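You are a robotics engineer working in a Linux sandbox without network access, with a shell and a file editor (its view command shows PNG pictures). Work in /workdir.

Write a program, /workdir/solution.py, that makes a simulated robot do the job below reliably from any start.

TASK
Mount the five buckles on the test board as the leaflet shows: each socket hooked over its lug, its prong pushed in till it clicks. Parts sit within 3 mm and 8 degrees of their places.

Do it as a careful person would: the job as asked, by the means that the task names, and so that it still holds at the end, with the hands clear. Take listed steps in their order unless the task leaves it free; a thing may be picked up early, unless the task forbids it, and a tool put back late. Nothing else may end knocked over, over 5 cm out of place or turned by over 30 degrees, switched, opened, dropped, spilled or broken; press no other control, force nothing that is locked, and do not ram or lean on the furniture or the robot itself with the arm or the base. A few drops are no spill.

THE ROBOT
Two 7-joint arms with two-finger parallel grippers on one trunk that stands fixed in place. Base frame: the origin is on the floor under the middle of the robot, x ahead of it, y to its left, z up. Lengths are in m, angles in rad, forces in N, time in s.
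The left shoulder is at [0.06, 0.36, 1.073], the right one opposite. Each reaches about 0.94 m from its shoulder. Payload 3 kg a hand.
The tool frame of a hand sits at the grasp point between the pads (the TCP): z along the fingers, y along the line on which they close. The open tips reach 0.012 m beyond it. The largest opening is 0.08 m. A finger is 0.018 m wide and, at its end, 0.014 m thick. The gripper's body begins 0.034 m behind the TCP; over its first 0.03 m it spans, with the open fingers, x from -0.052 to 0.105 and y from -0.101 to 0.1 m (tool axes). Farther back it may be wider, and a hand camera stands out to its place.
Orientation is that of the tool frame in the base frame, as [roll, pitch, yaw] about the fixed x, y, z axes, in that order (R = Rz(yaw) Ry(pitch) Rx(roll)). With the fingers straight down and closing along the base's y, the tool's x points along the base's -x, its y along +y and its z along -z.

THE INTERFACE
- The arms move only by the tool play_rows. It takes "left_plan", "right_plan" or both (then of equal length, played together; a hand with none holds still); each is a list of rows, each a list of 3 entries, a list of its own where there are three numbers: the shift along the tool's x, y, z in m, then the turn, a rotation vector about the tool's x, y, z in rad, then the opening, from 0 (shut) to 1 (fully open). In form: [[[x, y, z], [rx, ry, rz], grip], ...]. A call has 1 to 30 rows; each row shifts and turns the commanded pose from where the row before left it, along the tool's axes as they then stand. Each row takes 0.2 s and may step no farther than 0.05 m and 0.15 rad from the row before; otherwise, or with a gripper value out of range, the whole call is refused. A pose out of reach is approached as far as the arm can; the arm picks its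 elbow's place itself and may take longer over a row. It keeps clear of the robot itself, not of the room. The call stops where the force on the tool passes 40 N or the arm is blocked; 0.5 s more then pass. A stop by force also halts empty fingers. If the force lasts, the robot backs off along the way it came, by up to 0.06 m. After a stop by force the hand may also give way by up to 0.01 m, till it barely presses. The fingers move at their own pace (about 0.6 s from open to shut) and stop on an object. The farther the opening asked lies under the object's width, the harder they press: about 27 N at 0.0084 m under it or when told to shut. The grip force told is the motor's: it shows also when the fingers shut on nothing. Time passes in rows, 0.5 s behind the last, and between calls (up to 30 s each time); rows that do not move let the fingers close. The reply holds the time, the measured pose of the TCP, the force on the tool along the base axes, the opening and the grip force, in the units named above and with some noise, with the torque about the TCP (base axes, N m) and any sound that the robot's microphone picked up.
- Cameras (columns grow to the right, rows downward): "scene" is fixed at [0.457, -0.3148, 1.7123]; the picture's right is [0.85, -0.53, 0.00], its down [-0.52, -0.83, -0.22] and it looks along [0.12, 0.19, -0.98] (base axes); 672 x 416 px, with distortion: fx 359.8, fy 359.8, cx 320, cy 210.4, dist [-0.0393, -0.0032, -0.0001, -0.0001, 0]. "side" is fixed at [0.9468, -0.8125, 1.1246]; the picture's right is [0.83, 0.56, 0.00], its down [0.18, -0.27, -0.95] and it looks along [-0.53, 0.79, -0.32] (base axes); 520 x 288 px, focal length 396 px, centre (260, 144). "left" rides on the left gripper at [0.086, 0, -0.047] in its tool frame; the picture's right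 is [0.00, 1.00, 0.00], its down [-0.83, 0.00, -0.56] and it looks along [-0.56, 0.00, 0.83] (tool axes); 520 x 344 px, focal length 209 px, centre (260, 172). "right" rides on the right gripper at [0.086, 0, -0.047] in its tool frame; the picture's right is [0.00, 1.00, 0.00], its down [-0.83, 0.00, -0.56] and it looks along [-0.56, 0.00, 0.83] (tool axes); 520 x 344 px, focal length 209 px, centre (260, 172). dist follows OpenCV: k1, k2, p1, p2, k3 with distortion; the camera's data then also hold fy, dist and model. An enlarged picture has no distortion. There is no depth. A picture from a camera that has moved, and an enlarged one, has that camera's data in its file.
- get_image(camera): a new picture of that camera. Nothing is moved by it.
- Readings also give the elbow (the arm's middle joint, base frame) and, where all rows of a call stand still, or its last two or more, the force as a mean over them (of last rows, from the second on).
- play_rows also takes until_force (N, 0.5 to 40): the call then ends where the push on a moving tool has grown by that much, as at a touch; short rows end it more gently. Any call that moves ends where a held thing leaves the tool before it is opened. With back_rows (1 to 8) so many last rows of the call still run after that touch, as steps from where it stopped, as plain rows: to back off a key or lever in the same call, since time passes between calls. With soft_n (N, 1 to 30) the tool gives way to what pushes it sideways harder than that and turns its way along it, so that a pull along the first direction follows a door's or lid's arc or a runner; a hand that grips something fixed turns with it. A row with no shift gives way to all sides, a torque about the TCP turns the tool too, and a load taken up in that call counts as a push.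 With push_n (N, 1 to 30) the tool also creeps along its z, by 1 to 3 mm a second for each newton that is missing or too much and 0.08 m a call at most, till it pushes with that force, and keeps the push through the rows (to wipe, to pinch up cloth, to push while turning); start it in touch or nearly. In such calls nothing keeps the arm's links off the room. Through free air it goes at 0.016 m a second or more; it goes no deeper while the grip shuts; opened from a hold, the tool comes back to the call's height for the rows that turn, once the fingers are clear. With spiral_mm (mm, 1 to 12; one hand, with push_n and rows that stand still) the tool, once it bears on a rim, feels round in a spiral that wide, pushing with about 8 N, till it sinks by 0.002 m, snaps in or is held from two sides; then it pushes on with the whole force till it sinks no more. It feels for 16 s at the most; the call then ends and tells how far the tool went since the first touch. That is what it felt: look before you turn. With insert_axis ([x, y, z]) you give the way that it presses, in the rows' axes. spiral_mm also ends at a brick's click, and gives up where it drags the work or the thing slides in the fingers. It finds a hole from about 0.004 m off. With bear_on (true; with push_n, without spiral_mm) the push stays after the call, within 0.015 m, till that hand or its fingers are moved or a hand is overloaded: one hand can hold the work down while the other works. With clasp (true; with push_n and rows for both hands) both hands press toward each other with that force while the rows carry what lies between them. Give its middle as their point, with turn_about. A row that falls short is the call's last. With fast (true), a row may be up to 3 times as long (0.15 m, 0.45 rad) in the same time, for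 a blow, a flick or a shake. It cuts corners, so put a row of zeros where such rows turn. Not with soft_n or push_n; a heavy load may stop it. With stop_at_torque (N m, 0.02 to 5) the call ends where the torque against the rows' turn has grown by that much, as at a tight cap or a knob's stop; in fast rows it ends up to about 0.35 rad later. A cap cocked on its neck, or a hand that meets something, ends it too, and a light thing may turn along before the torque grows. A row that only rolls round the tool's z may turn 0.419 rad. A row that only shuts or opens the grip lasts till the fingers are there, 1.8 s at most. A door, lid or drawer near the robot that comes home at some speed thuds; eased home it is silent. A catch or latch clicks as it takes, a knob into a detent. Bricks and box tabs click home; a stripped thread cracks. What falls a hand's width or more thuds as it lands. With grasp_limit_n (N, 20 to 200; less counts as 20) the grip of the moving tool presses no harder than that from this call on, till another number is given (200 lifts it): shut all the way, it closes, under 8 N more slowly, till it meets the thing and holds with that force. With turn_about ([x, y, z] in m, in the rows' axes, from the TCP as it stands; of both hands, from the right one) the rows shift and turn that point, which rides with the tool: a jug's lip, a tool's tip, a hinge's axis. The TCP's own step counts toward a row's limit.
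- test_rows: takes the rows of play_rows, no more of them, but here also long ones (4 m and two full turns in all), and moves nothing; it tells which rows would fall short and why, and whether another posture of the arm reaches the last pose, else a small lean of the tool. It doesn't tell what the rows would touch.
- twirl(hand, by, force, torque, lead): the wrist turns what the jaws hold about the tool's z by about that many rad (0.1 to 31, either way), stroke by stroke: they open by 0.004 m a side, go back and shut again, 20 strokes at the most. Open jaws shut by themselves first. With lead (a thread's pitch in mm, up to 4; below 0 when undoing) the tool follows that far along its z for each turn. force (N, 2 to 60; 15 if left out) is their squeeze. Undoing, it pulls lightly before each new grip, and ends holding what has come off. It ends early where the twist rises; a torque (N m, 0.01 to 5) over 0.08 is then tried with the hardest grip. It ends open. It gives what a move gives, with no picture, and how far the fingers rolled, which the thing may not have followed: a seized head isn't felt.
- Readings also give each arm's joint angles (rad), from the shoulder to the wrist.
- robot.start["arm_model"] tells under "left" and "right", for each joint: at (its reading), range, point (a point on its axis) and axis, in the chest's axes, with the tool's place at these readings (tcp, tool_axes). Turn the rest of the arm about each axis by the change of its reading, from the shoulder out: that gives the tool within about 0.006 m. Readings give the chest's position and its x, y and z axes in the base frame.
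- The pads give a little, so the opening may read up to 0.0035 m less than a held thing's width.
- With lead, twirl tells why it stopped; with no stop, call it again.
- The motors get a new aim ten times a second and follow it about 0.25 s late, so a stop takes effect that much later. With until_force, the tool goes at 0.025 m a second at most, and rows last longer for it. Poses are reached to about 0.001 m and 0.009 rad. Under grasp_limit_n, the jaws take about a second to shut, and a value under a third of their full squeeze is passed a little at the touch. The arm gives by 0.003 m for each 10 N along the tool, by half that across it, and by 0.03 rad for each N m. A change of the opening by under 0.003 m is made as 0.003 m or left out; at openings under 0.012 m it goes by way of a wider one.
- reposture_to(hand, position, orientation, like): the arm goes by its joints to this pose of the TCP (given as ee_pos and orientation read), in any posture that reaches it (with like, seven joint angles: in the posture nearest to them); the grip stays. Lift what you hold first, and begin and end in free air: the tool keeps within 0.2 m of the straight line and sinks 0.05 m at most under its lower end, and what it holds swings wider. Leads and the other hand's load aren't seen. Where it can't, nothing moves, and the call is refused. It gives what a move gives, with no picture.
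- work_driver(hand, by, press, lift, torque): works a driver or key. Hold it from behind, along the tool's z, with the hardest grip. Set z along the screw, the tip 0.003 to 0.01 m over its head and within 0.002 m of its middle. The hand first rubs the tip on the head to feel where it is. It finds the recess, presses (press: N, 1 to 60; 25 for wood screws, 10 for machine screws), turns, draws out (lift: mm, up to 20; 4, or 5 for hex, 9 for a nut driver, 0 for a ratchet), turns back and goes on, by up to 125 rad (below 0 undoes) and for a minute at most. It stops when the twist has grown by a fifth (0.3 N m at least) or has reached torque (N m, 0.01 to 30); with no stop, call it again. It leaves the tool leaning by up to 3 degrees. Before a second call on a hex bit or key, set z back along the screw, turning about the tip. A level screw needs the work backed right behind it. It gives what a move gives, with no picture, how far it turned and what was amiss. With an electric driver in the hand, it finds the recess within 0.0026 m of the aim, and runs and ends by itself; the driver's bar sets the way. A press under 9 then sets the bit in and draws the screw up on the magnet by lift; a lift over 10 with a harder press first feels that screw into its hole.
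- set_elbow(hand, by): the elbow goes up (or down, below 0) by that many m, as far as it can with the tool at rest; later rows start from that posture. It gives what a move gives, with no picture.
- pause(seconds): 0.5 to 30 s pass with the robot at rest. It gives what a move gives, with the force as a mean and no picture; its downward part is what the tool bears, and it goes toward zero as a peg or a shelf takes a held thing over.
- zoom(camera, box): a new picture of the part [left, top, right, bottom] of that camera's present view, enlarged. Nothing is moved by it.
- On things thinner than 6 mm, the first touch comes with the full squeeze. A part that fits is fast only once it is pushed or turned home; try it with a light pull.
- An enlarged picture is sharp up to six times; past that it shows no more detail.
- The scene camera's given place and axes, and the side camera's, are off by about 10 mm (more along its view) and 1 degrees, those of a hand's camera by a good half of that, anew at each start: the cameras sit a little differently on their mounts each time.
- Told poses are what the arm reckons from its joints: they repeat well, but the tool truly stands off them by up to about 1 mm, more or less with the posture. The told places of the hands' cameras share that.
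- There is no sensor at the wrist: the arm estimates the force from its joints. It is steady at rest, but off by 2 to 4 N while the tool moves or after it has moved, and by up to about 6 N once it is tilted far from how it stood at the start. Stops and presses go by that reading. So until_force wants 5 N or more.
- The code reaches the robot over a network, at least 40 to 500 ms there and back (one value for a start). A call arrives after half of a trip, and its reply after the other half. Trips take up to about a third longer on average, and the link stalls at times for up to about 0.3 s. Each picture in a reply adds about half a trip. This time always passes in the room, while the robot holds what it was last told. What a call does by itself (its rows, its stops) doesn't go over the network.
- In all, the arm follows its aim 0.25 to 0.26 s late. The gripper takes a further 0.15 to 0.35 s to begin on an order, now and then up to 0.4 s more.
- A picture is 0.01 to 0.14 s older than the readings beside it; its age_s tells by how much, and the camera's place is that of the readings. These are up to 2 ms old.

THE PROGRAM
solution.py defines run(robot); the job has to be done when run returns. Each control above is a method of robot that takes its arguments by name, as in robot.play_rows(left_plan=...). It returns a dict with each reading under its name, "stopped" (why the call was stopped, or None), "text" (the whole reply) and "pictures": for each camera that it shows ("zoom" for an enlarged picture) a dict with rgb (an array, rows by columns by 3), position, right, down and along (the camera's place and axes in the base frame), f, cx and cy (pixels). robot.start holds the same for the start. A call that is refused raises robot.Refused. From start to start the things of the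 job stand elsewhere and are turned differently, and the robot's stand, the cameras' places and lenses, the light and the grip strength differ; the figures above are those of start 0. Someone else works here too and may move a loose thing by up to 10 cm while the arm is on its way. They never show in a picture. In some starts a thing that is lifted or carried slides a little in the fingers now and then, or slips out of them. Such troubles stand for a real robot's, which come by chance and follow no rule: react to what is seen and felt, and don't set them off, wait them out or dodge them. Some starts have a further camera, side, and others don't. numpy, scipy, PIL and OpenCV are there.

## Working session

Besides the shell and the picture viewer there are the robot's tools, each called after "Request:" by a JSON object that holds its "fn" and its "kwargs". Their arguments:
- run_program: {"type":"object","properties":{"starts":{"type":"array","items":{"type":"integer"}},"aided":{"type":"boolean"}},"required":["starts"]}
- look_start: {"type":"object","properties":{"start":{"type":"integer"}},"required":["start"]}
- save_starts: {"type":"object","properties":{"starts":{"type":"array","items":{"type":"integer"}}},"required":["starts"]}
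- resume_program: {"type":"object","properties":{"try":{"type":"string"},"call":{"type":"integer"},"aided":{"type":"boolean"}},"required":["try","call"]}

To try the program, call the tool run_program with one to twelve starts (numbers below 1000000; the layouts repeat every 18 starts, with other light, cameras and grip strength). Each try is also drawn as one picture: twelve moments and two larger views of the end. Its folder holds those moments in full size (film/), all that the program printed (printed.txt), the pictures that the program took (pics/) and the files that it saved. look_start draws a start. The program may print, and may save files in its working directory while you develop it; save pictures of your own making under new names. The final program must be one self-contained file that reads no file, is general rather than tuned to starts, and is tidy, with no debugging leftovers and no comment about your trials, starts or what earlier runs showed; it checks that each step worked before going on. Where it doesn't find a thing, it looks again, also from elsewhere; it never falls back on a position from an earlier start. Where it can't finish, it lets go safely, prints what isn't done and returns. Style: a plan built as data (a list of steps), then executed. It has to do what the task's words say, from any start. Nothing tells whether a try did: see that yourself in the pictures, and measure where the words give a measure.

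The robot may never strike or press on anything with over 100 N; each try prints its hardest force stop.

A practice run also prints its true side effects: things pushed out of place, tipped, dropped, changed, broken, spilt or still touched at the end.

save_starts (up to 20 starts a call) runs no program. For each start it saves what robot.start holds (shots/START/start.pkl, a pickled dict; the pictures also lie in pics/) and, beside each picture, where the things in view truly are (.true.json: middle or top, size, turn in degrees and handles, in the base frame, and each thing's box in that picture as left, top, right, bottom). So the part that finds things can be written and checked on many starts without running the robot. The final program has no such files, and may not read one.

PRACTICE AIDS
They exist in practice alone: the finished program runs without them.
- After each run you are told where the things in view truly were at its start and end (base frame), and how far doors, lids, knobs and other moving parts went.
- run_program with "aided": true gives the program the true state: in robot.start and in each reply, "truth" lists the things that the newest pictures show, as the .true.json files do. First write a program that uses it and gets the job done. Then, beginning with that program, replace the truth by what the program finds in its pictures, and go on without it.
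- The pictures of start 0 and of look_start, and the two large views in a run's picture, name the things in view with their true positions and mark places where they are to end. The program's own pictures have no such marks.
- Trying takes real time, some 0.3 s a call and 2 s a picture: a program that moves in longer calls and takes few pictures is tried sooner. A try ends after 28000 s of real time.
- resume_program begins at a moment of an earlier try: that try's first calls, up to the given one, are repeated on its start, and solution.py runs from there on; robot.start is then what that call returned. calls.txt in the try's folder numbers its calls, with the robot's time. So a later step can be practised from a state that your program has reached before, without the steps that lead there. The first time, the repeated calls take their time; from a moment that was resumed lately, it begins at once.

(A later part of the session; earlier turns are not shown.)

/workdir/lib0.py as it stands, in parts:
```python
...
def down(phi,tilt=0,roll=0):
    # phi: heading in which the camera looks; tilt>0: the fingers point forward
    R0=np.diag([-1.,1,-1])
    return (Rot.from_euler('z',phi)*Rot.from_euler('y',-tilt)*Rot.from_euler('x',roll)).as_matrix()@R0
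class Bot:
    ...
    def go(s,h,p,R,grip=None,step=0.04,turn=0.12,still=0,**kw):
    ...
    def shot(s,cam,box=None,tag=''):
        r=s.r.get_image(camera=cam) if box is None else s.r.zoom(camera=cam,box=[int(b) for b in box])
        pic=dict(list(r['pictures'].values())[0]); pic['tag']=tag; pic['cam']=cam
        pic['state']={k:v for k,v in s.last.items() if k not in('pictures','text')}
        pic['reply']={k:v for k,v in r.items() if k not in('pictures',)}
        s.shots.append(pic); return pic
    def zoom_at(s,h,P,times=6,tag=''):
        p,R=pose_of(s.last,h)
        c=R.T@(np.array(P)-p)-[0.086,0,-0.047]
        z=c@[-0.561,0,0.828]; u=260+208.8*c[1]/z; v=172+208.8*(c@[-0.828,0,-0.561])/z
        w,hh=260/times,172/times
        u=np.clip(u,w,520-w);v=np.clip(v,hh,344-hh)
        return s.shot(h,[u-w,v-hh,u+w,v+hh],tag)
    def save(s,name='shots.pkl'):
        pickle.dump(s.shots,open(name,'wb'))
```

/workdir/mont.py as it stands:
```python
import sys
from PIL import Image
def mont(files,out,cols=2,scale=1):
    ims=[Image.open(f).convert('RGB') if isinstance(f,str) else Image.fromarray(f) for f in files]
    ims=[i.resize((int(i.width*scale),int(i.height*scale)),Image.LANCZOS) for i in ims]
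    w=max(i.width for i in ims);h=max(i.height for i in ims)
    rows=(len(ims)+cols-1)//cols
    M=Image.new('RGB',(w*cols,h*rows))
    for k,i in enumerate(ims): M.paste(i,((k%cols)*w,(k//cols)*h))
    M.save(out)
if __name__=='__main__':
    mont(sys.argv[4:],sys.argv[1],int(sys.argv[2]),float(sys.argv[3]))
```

```bash
cd /workdir; sed -E "s/'truth': \[.*\]\}\]//" runs/004_start0/printed.txt | cut -c1-1200; ls runs/004_start0 runs/004_start0/pics; cat runs/004_start0/calls.txt | cut -c1-200
```

```text
go left [0.35 0.35 1.05] err mm [-0.5  0.  -0.8] deg [-0.21 -0.23 -0.02] F [-0.4, 0.1, -0.9] open 0.08 0.1 None t 2.0
go right [ 0.5446 -0.1134  0.886 ] err mm [0.4 0.2 0.7] deg [-0.02 -0.02 -0.1 ] F [0.0, 1.5, 0.8] open 0.08 0.0 None t 4.2
time: 4.2
left_ee_pos: [0.3497, 0.3501, 1.0497]
left_orientation: [-3.141, 0.0, 3.142]
left_ft_force: [-0.9, 1.2, -0.8]
left_moment: [-0.1, -0.12, 0.13]
left_opening: 0.08
left_gripper_force: 0.1
left_joint angles: [0.086, -0.843, -0.049, 2.85, -0.04, 1.133, 0.07]
left_elbow: [-0.12, 0.3801, 1.3451]
right_ee_pos: [0.545, -0.1132, 0.8867]
right_orientation: [-3.141, 0.0, -2.358]
right_ft_force: [0.0, 1.5, 0.8]
right_moment: [-0.04, 0.07, -0.08]
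right_opening: 0.08
right_gripper_force: 0.0
right_joint angles: [0.251, 0.276, 0.216, 2.243, -0.098, 0.632, -0.244]
right_elbow: [0.2141, -0.3019, 1.3548]
right joints allow a turn about the tool's z of: [2.443, -4.014]
chest position: [0.0001, 0.0001, 1.0729]
chest axes: [[1.0, 0.0001, 0.0], [-0.0001, 1.0, 0.0], [0.0, 0.0, 1.0]]
dict_keys(['stopped', 'text', 'time', 'left_ee_pos', 'left_orientation', 'left_ft_force', 'left_moment', 'left_opening', 'left_gripper_force', 'left_joint angles', 'left_elbow', 'right_ee_pos', 'right_orientation', 'right_ft_force', 'right_moment', 'right_opening', 'right_gripper_force', 'right_joint angles', 'right_elbow', "right joints allow a turn about the tool's z of", 'chest position', 'chest axes', 'truth', 'pictures']) []
{'stopped': None, 'text': 'taken', 'taken': '', }
go right [ 0.5446 -0.1134  0.886 ] err mm [-0.4 -0.1  0.5] deg [ 0.15 -0.02 -0.16] F [0.0, 0.7, 0.1] open 0.08 0.1 None t 5.5
go right [ 0.5446 -0.1134  0.886 ] err mm [ 0.1 -0.2 -0.8] deg [ 0.15 -0.02  0.3 ] F [0.0, -0.3, 0.2] open 0.08 0.1 None t 6.6
go right [ 0.6274 -0.0971  0.766 ] err mm [ 0.1 -1.4  0.7] deg [-0.27 -0.02 -0.28] F [0.2, -0.4, 0.6] open 0.08 0.0 None t 8.3
{'stopped': None, 'text': '2.99 times; it has an f, cx and cy of its own', '2.99 times; it has an f, cx and cy of its own': '', } {'position': array([ 0.5661, -0.1589,  0.8135]), 'right': array([-0.7052,  0.709 , -0.0044]), 'down': array([0.5858, 0.5862, 0.5596]), 'along': array([ 0.3994,  0.392 , -0.8287]), 'f': 624.7, 'cx': 255.5, 'cy': -110.7, 'age_s': 0.132, 'tag': '', 'cam': 'right'}
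{'stopped': None, 'text': 'right hand would fall short: row 1 (row 1: the arm is stretched; short by 0.217 m and 0.0 rad; no clear posture reaches the last pose from here)', 'right hand would fall short': 'row 1 (row 1: the arm is stretched; short by 0.217 m and 0.0 rad; no clear posture reaches the last pose from here)', , 'pictures': {}}
{'stopped': None, 'text': 'right hand would fall short: row 4 (row 4: joint 7 at its end (1 is at the shoulder); short by 0.0 m and 0.873 rad; another posture of the arm reaches the last pose)', 'right hand would fall short': 'row 4 (row 4: joint 7 at its end (1 is at the shoulder); short by 0.0 m and 0.873 rad; another posture of the arm reaches the last pose)', , 'pictures': {}}
{'stopped': None, 'text': 'every row is in reach', 'every row is in reach': '', , 'pictures': {}}
{'stopped': None, 'text': 'every row is in reach', 'every row is in reach': '', , 'pictures': {}}
{'stopped': None, 'text': 'left hand would fall short: row 13, 14, 15, 16 (row 13: joint 2, 7 at its end (1 is at the shoulder); short by 0.001 m and 0.192 rad; another posture of the arm reaches the last pose)', 'left hand would fall short': 'row 13, 14, 15, 16 (row 13: joint 2, 7 at its end (1 is at the shoulder); short by 0.001 m and 0.192 rad; another posture of the arm reaches the last pose)', , 'pictures': {}}
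runs/004_start0:
calls.txt
film
film.png
pics
printed.txt
shots.pkl
solution.py

runs/004_start0/pics:
000_left.json
000_left.png
000_right.json
000_right.png
000_scene.json
000_scene.png
000_side.json
000_side.png
003_right.json
003_right.png
007_scene.json
007_scene.png
008_side.json
008_side.png
010_right.json
010_right.png
011_zoom.json
011_zoom.png
012_zoom.json
012_zoom.png
013_zoom.json
013_zoom.png
014_zoom.json
014_zoom.png
1 2.0 s play_rows
2 4.2 s play_rows
3 4.2 s get_image
4 5.5 s play_rows
5 6.6 s play_rows
6 6.7 s get_image
7 6.8 s get_image
8 8.3 s play_rows
9 8.3 s get_image
10 8.5 s zoom
11 8.6 s zoom
12 8.7 s zoom
13 8.8 s zoom
14 9.0 s test_rows
15 9.0 s test_rows
16 9.1 s test_rows
17 9.2 s test_rows
18 9.3 s test_rows
```

```bash
cd /workdir; P=runs/004_start0/pics; python3 mont.py tmp/a.png 3 1.2 $P/003_right.png $P/010_right.png $P/011_zoom.png $P/012_zoom.png $P/013_zoom.png $P/014_zoom.png
```

```text
(no output)
```

View /workdir/tmp/a.png

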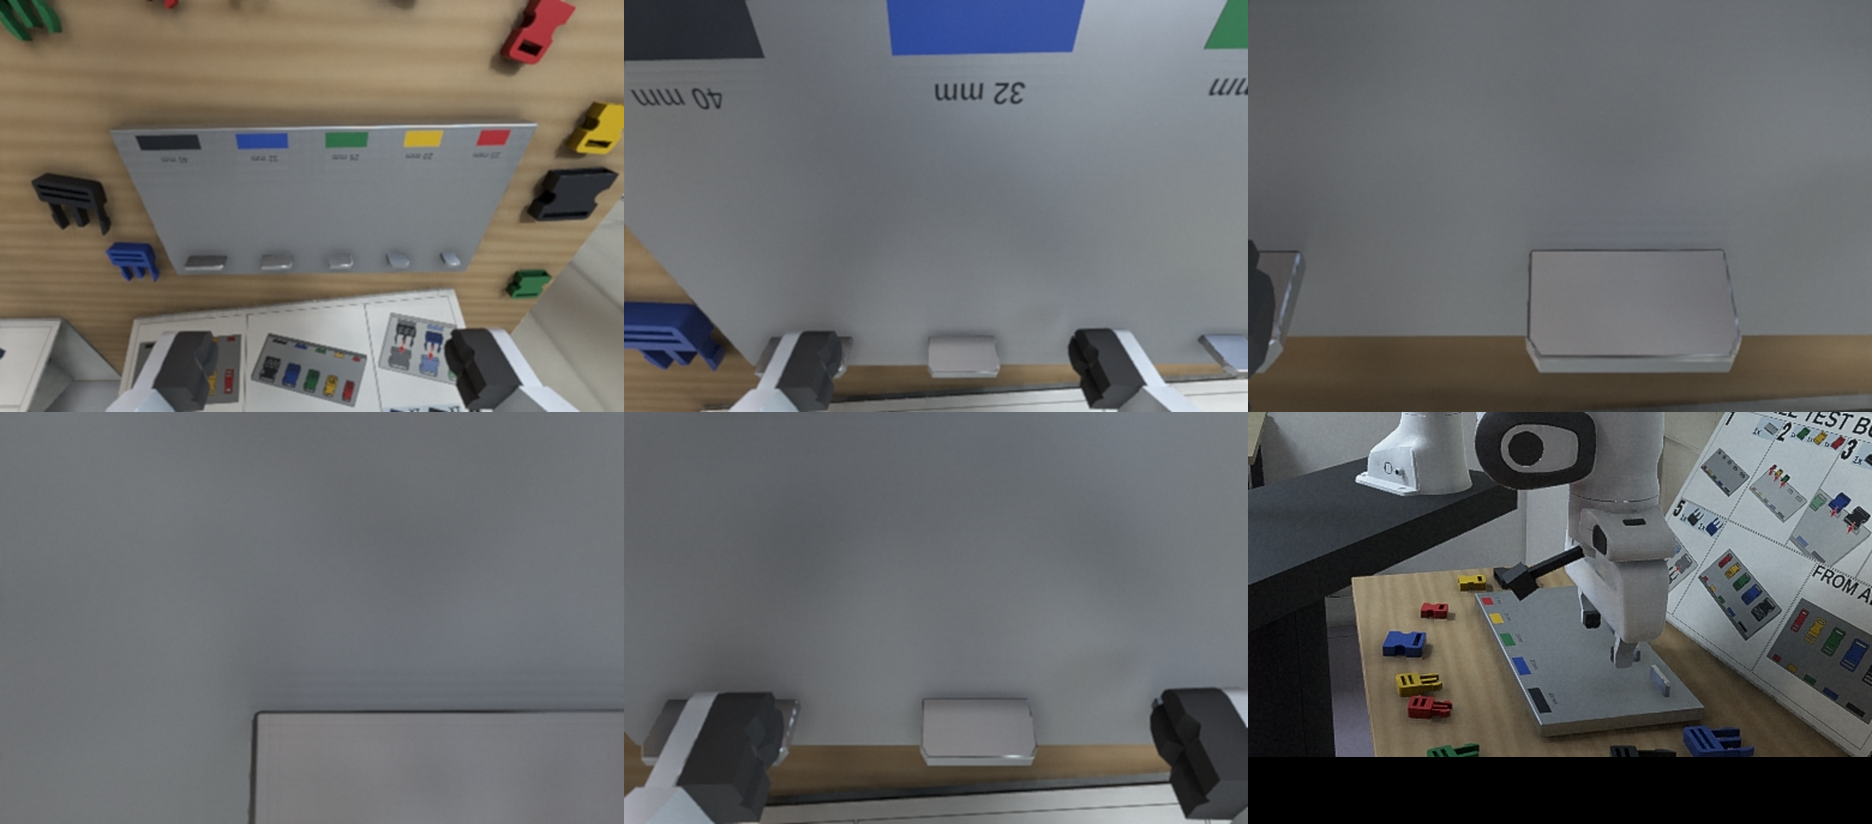

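```bash
cd /workdir; cat >> lib0.py <<'E'
def strip(r): return {k:v for k,v in r.items() if k not in('truth','pictures')}
def aim_cam(P,phi,elev_fwd,dist,tilt=0):
    """tool pose that puts the camera at dist from P, seeing it elev_fwd (rad) ahead of straight down"""
    R=down(phi,tilt); F=np.array([np.cos(phi),np.sin(phi),0])
    C=np.array(P)-dist*(np.sin(elev_fwd)*F-np.cos(elev_fwd)*np.array([0,0,1.]))
    return C-R@[0.086,0,-0.047],R
E
cat > e2.py <<'E'
def run(robot):
    b=Bot(robot); h='right'
    T=robot.start['truth']
    bd=[t for t in T if t['name']=='test board'][0]
    c=np.array(bd['centre']); c[2]=0.732; a=np.radians(bd['yaw']); U=np.array([np.cos(a),np.sin(a),0]); V=np.array([-np.sin(a),np.cos(a),0]); Z=np.array([0,0,1.])
    phi=a+np.pi/2
    D=np.radians
    b.go('left',[0.35,0.45,1.05],down(0))
    def settle():
        b.last=robot.pause(seconds=0.6)
    for dphi,tilt,ef,dist in [(0,0,20,.24),(0,-25,5,.24),(50,0,20,.26),(-50,0,20,.26),(-90,0,15,.28),(85,0,15,.28),(0,15,45,.26),(0,0,35,.2),(-30,-20,10,.22),(30,-20,10,.22)]:
        p,R=aim_cam(c,phi+D(dphi),D(ef),dist,D(tilt))
        b.go(h,p,R); settle()
        b.shot(h,None,'board')
        for u in(-.08,.08): b.zoom_at(h,c+u*U,2.2,'board')
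    for u in(-.132,-.078,-.019,.047,.12):
        for dphi,ef in((0,50),(-80,45)):
            P=c+u*U+0.06*V+0.01*Z
            p,R=aim_cam(P,phi+D(dphi),D(ef),0.15,0)
            b.go(h,p,R); settle(); b.zoom_at(h,P,4,'lug')
    b.go(h,c+0.15*Z,down(phi))
    parts=sorted([t for t in T if t['name'].startswith('buckle')],key=lambda t:(t['name'],t['size'][0]))
    for t in parts:
        P=np.array(t['centre']); ph=D(t['yaw']+90)
        for dphi,ef,dist,tilt in((0,0,.13,-15),(0,50,.15,0),(-75,48,.15,0),(-120,48,.15,0)):
            if dphi==-120 and ph+D(dphi)<D(-100): dphi=-100-np.degrees(ph)
            p,R=aim_cam(P,ph+D(dphi),D(ef),dist,D(tilt))
            b.go(h,p,R); settle(); b.zoom_at(h,P,3 if t['size'][0]>.03 else 3.5,t['name']+str(t['size'][0]))
    b.save()
E
cat lib0.py e2.py > solution.py
```

```text
(no output)
```

Request:
{"fn": "run_program", "kwargs": {"starts": [0], "aided": true}}

```text
start 0: the program ran to its end; ended at 245 s after 202 calls; force stops 0; side effects: none; picture: runs/005_start0/film.png
truly, at the start (base frame, m): buckle socket middle [0.389, -0.078, 0.726], turned -62.0 degrees; buckle socket middle [0.376, 0.024, 0.726], turned -51.0 degrees; buckle socket middle [0.486, 0.178, 0.726], turned -42.0 degrees; buckle socket middle [0.417, -0.171, 0.726], turned -62.0 degrees; buckle socket middle [0.413, 0.073, 0.727], turned -42.0 degrees; buckle prong middle [0.524, -0.265, 0.726], turned -64.0 degrees; buckle prong middle [0.485, -0.233, 0.726], turned -42.0 degrees; buckle prong middle [0.596, -0.322, 0.726], turned -35.0 degrees; buckle prong middle [0.775, -0.172, 0.726], turned -49.0 degrees; buckle prong middle [0.737, -0.243, 0.727], turned -57.0 degrees; leaflet middle [0.778, 0.075, 0.853],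 turned -37.0 degrees; door lever middle [0.538, 0.554, 1.021], turned to -0.0 degrees (shut 0.0, open 40.0); test board middle [0.58, -0.078, 0.736], turned -45.0 degrees; bearing block middle [0.711, -0.428, 0.743], turned -39.0 degrees; bearing block middle [0.757, -0.382, 0.743], turned -31.0 degrees
truly, at the end (base frame, m): buckle socket middle [0.389, -0.078, 0.726], turned -62.0 degrees; buckle socket middle [0.376, 0.024, 0.726], turned -51.0 degrees; buckle socket middle [0.486, 0.178, 0.726], turned -42.0 degrees; buckle socket middle [0.417, -0.171, 0.726], turned -62.0 degrees; buckle socket middle [0.413, 0.073, 0.727], turned -42.0 degrees; buckle prong middle [0.524, -0.265, 0.726], turned -64.0 degrees; buckle prong middle [0.485, -0.233, 0.726], turned -42.0 degrees; buckle prong middle [0.596, -0.322, 0.726], turned -35.0 degrees; buckle prong middle [0.775, -0.172, 0.726], turned -49.0 degrees; buckle prong middle [0.737, -0.243, 0.727], turned -57.0 degrees; door lever middle [0.538, 0.554, 1.021], turned to -0.0 degrees (shut 0.0, open 40.0); test board middle [0.58, -0.078, 0.736], turned -45.0 degrees; door middle [0.334, 0.758, 0.999], turned to 0.0 degrees (shut 0.0, open 100.0); leaflet middle [0.788, 0.085, 0.853], turned -41.0 degrees
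truly, parts that move: door lever turns from 0 (shut) to 40 (open) degrees: -0 at the start, -0 to -0 on the way, -0 at the end; door turns from 0 (shut) to 100 (open) degrees: 0 at the start, 0 to 0 on the way, 0 at the end
mm [-0.1  0.5 -0.6] deg [ 0.02 -0.23 -0.1 ] F [0.2, 0.4, 0.7] open 0.08 0.0 None t 169.4
go right [ 0.3635 -0.0916  0.7754] err mm [-0.3 -0.2  1.5] deg [0.08 0.04 0.11] F [0.4, -0.3, 0.9] open 0.08 0.0 None t 171.9
go right [ 0.3716 -0.0594  0.7794] err mm [ 0.4  0.5 -0.5] deg [-0.06  0.07 -0.3 ] F [-0.5, 0.0, -0.5] open 0.08 0.0 None t 175.9
go right [ 0.3899 -0.0525  0.7794] err mm [-0.3 -0.7 -0.4] deg [ 0.28 -0.1   0.18] F [-1.6, 0.4, 1.0] open 0.08 0.0 None t 179.2
go right [0.4311 0.0686 0.7883] err mm [ 0.7 -0.4  0.7] deg [-0.09 -0.21 -0.18] F [-0.6, 0.0, -0.3] open 0.08 0.2 None t 185.1
go right [0.3535 0.0058 0.7754] err mm [ 0.5  1.1 -1. ] deg [-0.04  0.19  0.11] F [0.9, -0.1, -0.2] open 0.08 0.0 None t 188.3
go right [0.3554 0.039  0.7794] err mm [ 0.2 -0.9  0.6] deg [-0.39  0.   -0.02] F [0.0, 0.4, 0.6] open 0.08 0.1 None t 193.2
go right [0.372  0.0492 0.7794] err mm [-0.3 -0.6 -0.1] deg [ 0.2  -0.18 -0.39] F [0.3, 0.5, 0.0] open 0.08 0.1 None t 196.4
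go right [0.5334 0.2307 0.7883] err mm [-4.  -4.8 -0.6] deg [ 0.08 -0.89 -3.35] F [-3.1, -0.5, 2.5] open 0.08 0.1 None t 202.2
go right [0.4667 0.1565 0.7754] err mm [-0.5  0.7  0.9] deg [-0.05 -0.23 -0.12] F [-0.2, -0.3, 0.7] open 0.08 0.0 None t 205.2
go right [0.4633 0.1896 0.7794] err mm [-0.  -0.7 -0.6] deg [ 0.34 -0.04  0.09] F [-0.4, -0.3, 0.3] open 0.08 0.1 None t 209.5
go right [0.4781 0.2022 0.7794] err mm [0.1 0.3 0.4] deg [ 0.12  0.01 -0.4 ] F [-0.7, 0.4, 0.1] open 0.08 0.1 None t 212.8
go right [ 0.4796 -0.1377  0.7883] err mm [-0.1  0.2  1.3] deg [-0.08 -0.03  0.3 ] F [-0.2, 1.8, 0.0] open 0.08 0.2 None t 217.6
go right [ 0.3915 -0.1846  0.7754] err mm [-0.6 -0.1  0.3] deg [0.13 0.2  0.11] F [1.3, 0.0, 0.2] open 0.08 0.1 None t 220.4
go right [ 0.3996 -0.1524  0.7794] err mm [ 0.9 -0.6 -0.4] deg [ 0.06 -0.07 -0.3 ] F [-0.6, 0.2, 0.7] open 0.08 0.1 None t 224.4
go right [ 0.4179 -0.1455  0.7794] err mm [ 0.   0.5 -0.5] deg [-0.3  -0.31 -0.62] F [-0.8, 0.1, 0.0] open 0.08 0.0 None t 227.7
go right [0.4604 0.1257 0.7893] err mm [-0.6  0.   0.6] deg [ 0.1  -0.04  0.27] F [-1.7, 1.1, 0.4] open 0.08 0.1 None t 233.8
go right [0.3937 0.0515 0.7764] err mm [-0.3 -0.3  0.4] deg [ 0.14  0.15 -0.01] F [-0.5, -0.1, -0.6] open 0.08 0.1 None t 236.3
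go right [0.3903 0.0846 0.7804] err mm [ 0.3 -0.5 -0.7] deg [ 0.1   0.27 -0.19] F [0.1, -0.9, 0.3] open 0.08 0.0 None t 240.4
go right [0.4051 0.0972 0.7804] err mm [-0.1  0.5  0.3] deg [-0.24 -0.18 -0.11] F [0.0, 1.1, -1.2] open 0.08 0.1 None t 243.6
```

```bash
cd /workdir; python3 - <<'E'
import pickle
from mont import mont
S=pickle.load(open('runs/005_start0/shots.pkl','rb'))
print([(i,s['tag']) for i,s in enumerate(S)][::4])
mont([s['rgb'] for s in S[40:60]],'tmp/a.png',4,0.95)
mont([s['rgb'] for s in S[60:80]],'tmp/b.png',4,0.95)
mont([s['rgb'] for s in S[30:40]],'tmp/c.png',4,0.95)
E
```

```text
[(0, 'board'), (4, 'board'), (8, 'board'), (12, 'board'), (16, 'board'), (20, 'board'), (24, 'board'), (28, 'board'), (32, 'lug'), (36, 'lug'), (40, 'buckle prong0.023'), (44, 'buckle prong0.028'), (48, 'buckle prong0.033'), (52, 'buckle prong0.04'), (56, 'buckle prong0.048'), (60, 'buckle socket0.023'), (64, 'buckle socket0.028'), (68, 'buckle socket0.033'), (72, 'buckle socket0.04'), (76, 'buckle socket0.048')]
```

View /workdir/tmp/a.png

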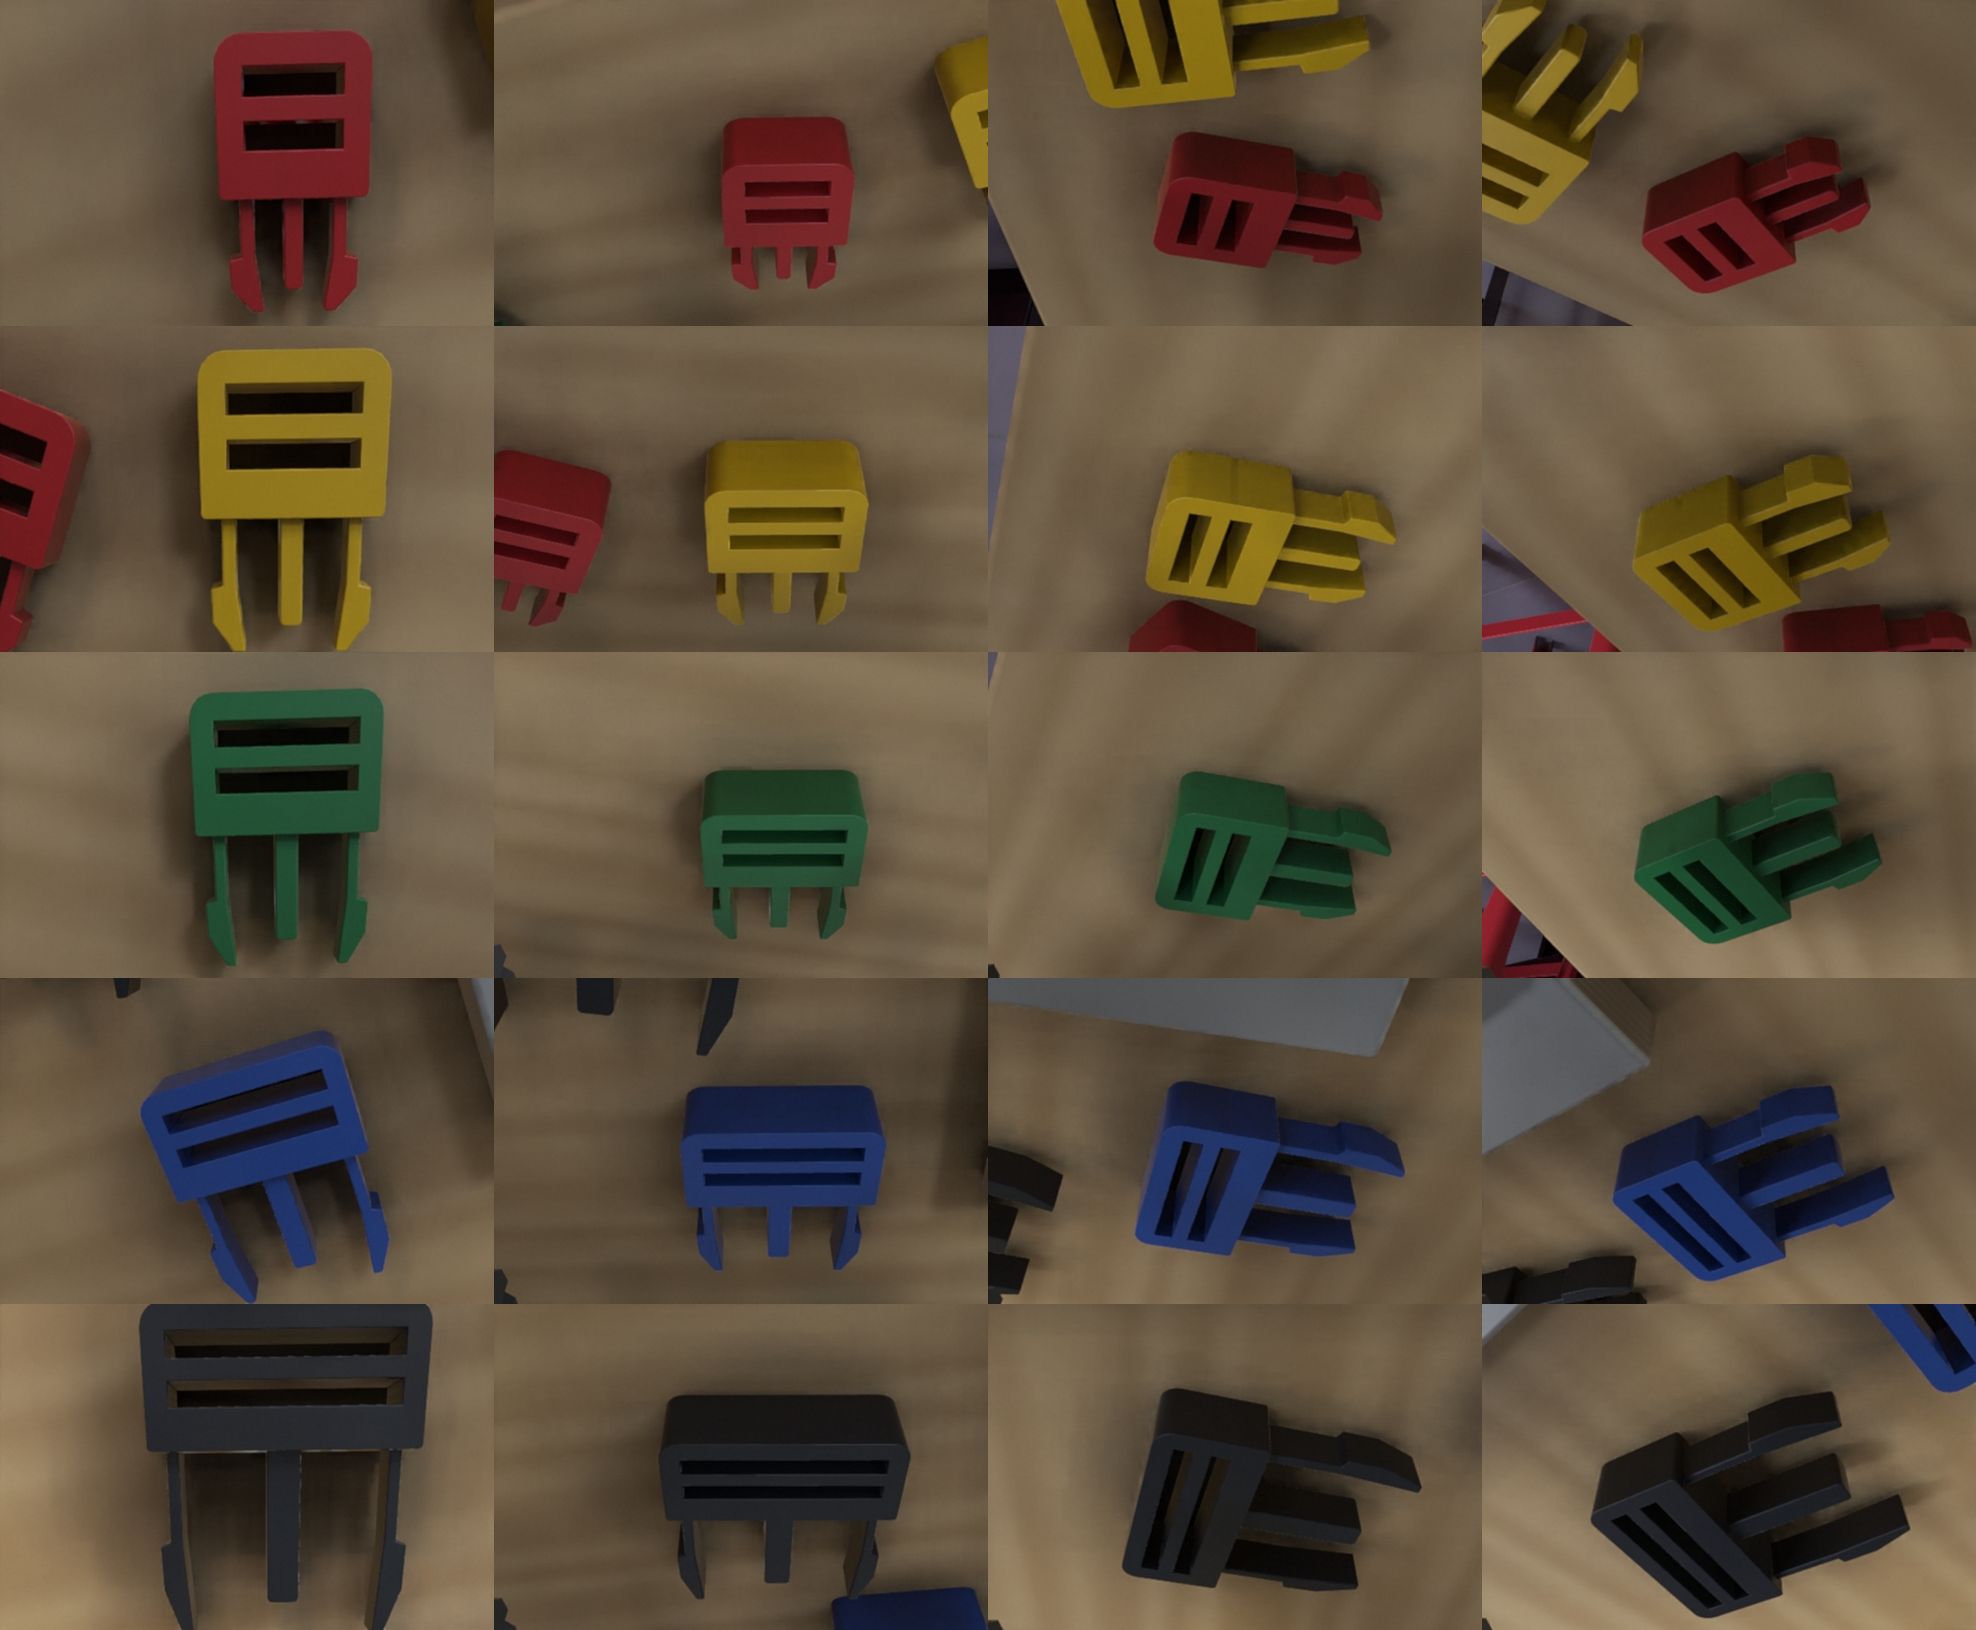

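View /workdir/tmp/b.png

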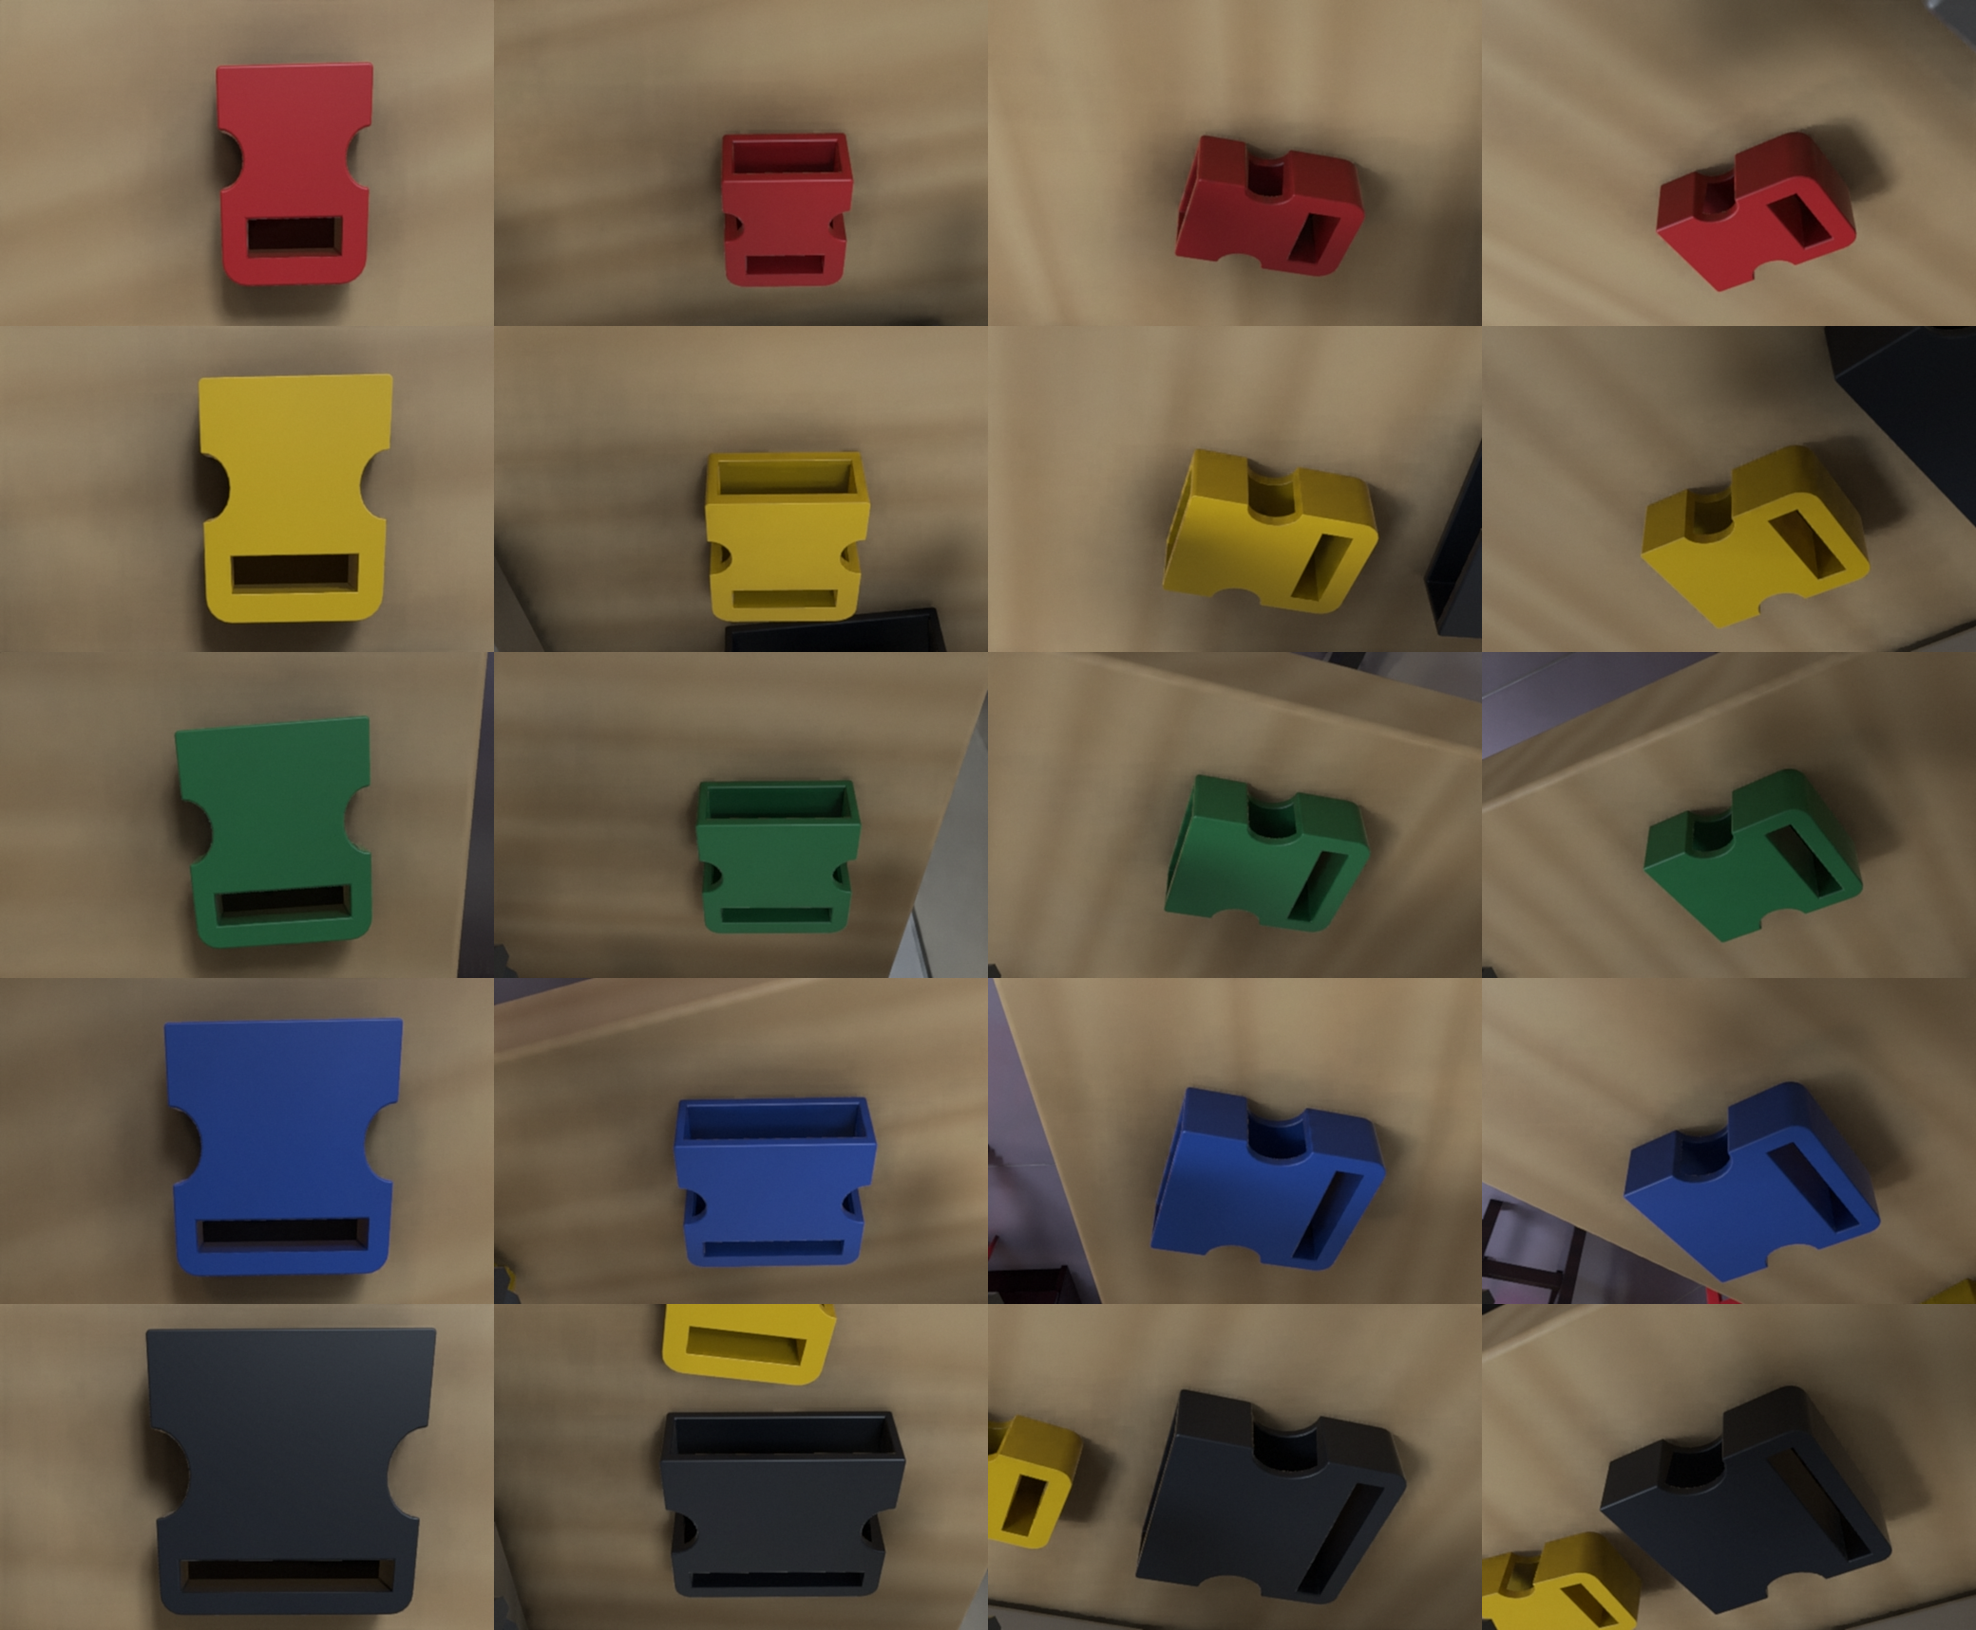

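View /workdir/tmp/c.png

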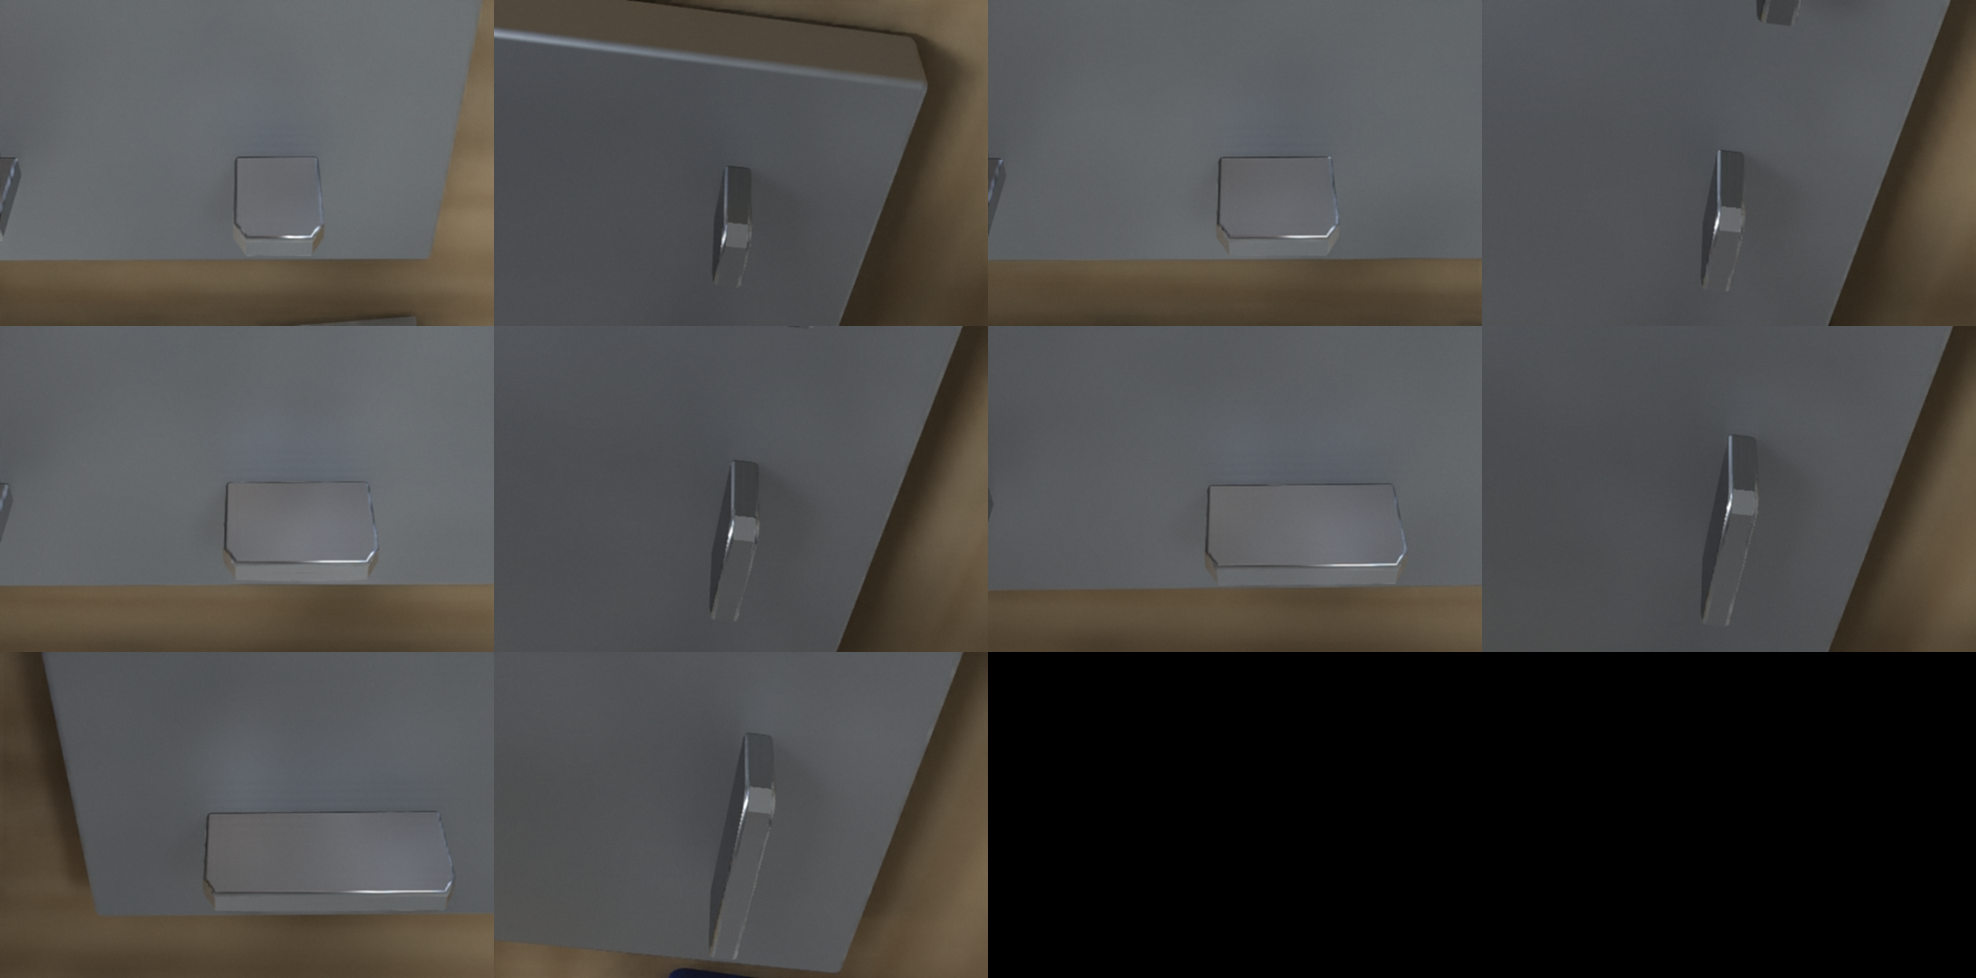

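```bash
cd /workdir; cat > m1.py <<'E'
import pickle,numpy as np,cv2
from scipy.spatial.transform import Rotation as Rot
from scipy.optimize import least_squares
from scipy.ndimage import map_coordinates
np.set_printoptions(precision=4,suppress=True,linewidth=150)
S=pickle.load(open('runs/005_start0/shots.pkl','rb'))
def camT(s):
    R=np.array([s['right'],s['down'],s['along']]).T
    return np.array(s['position']),Rot.from_matrix(R).as_matrix()
if __name__=='__main__':
    M=[]
    for s in S:
        c,C=camT(s); p=np.array(s['state']['right_ee_pos']);R=Rot.from_euler('xyz',s['state']['right_orientation']).as_matrix()
        M.append(np.r_[R.T@(c-p)*1e3,np.degrees(Rot.from_matrix(R.T@C).as_euler('xyz')),R.T@C[:,2]])
    M=np.array(M);print(np.median(M,0),M.std(0))
    for k in range(0,18,3):
        st=pickle.load(open(f'shots/{k}/start.pkl','rb'))
        for h in('left','right'):
            c,C=camT(st['pictures'][h]); p=np.array(st[h+'_ee_pos']);R=Rot.from_euler('xyz',st[h+'_orientation']).as_matrix()
            print(k,h,R.T@(c-p)*1e3,R.T@C[:,2])
    from mont import mont
    mont([s['rgb'] for s in S[0:30:3]]+[S[1]['rgb'],S[2]['rgb']],'tmp/a.png',4,0.9)
E
python3 m1.py
```

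```text
[ 85.7539  -0.0824 -46.9714 -34.1989  -0.0133  89.8918  -0.5621   0.0009   0.8271] [0.1782 0.1737 0.1471 0.0327 0.0443 0.0378 0.0005 0.0008 0.0003]
0 left [ 86.3     -0.0297 -46.9   ] [-0.5617  0.001   0.8273]
0 right [ 85.7943  -0.1213 -47.0286] [-0.5625 -0.0001  0.8268]
3 left [ 85.4997  -0.264  -46.9999] [-0.5627  0.0005  0.8267]
3 right [ 85.86     0.2627 -46.7576] [-0.5623 -0.0008  0.827 ]
6 left [ 83.9001   0.1238 -44.7001] [-0.5639 -0.0006  0.8259]
6 right [ 85.9      0.0541 -46.9   ] [-0.5641 -0.0009  0.8257]
9 left [ 85.6984   0.5327 -47.2009] [-0.5618  0.0004  0.8273]
9 right [ 86.1      0.0703 -47.3   ] [-0.5622 -0.0006  0.827 ]
12 left [ 85.8936   0.2094 -46.728 ] [-0.5631 -0.0008  0.8264]
12 right [ 85.7      0.0317 -46.9   ] [-0.5629 -0.      0.8265]
15 left [ 85.4001   0.1461 -46.8001] [-0.5618  0.0014  0.8273]
15 right [ 85.9     -0.0231 -47.    ] [-0.5614  0.0009  0.8275]
```

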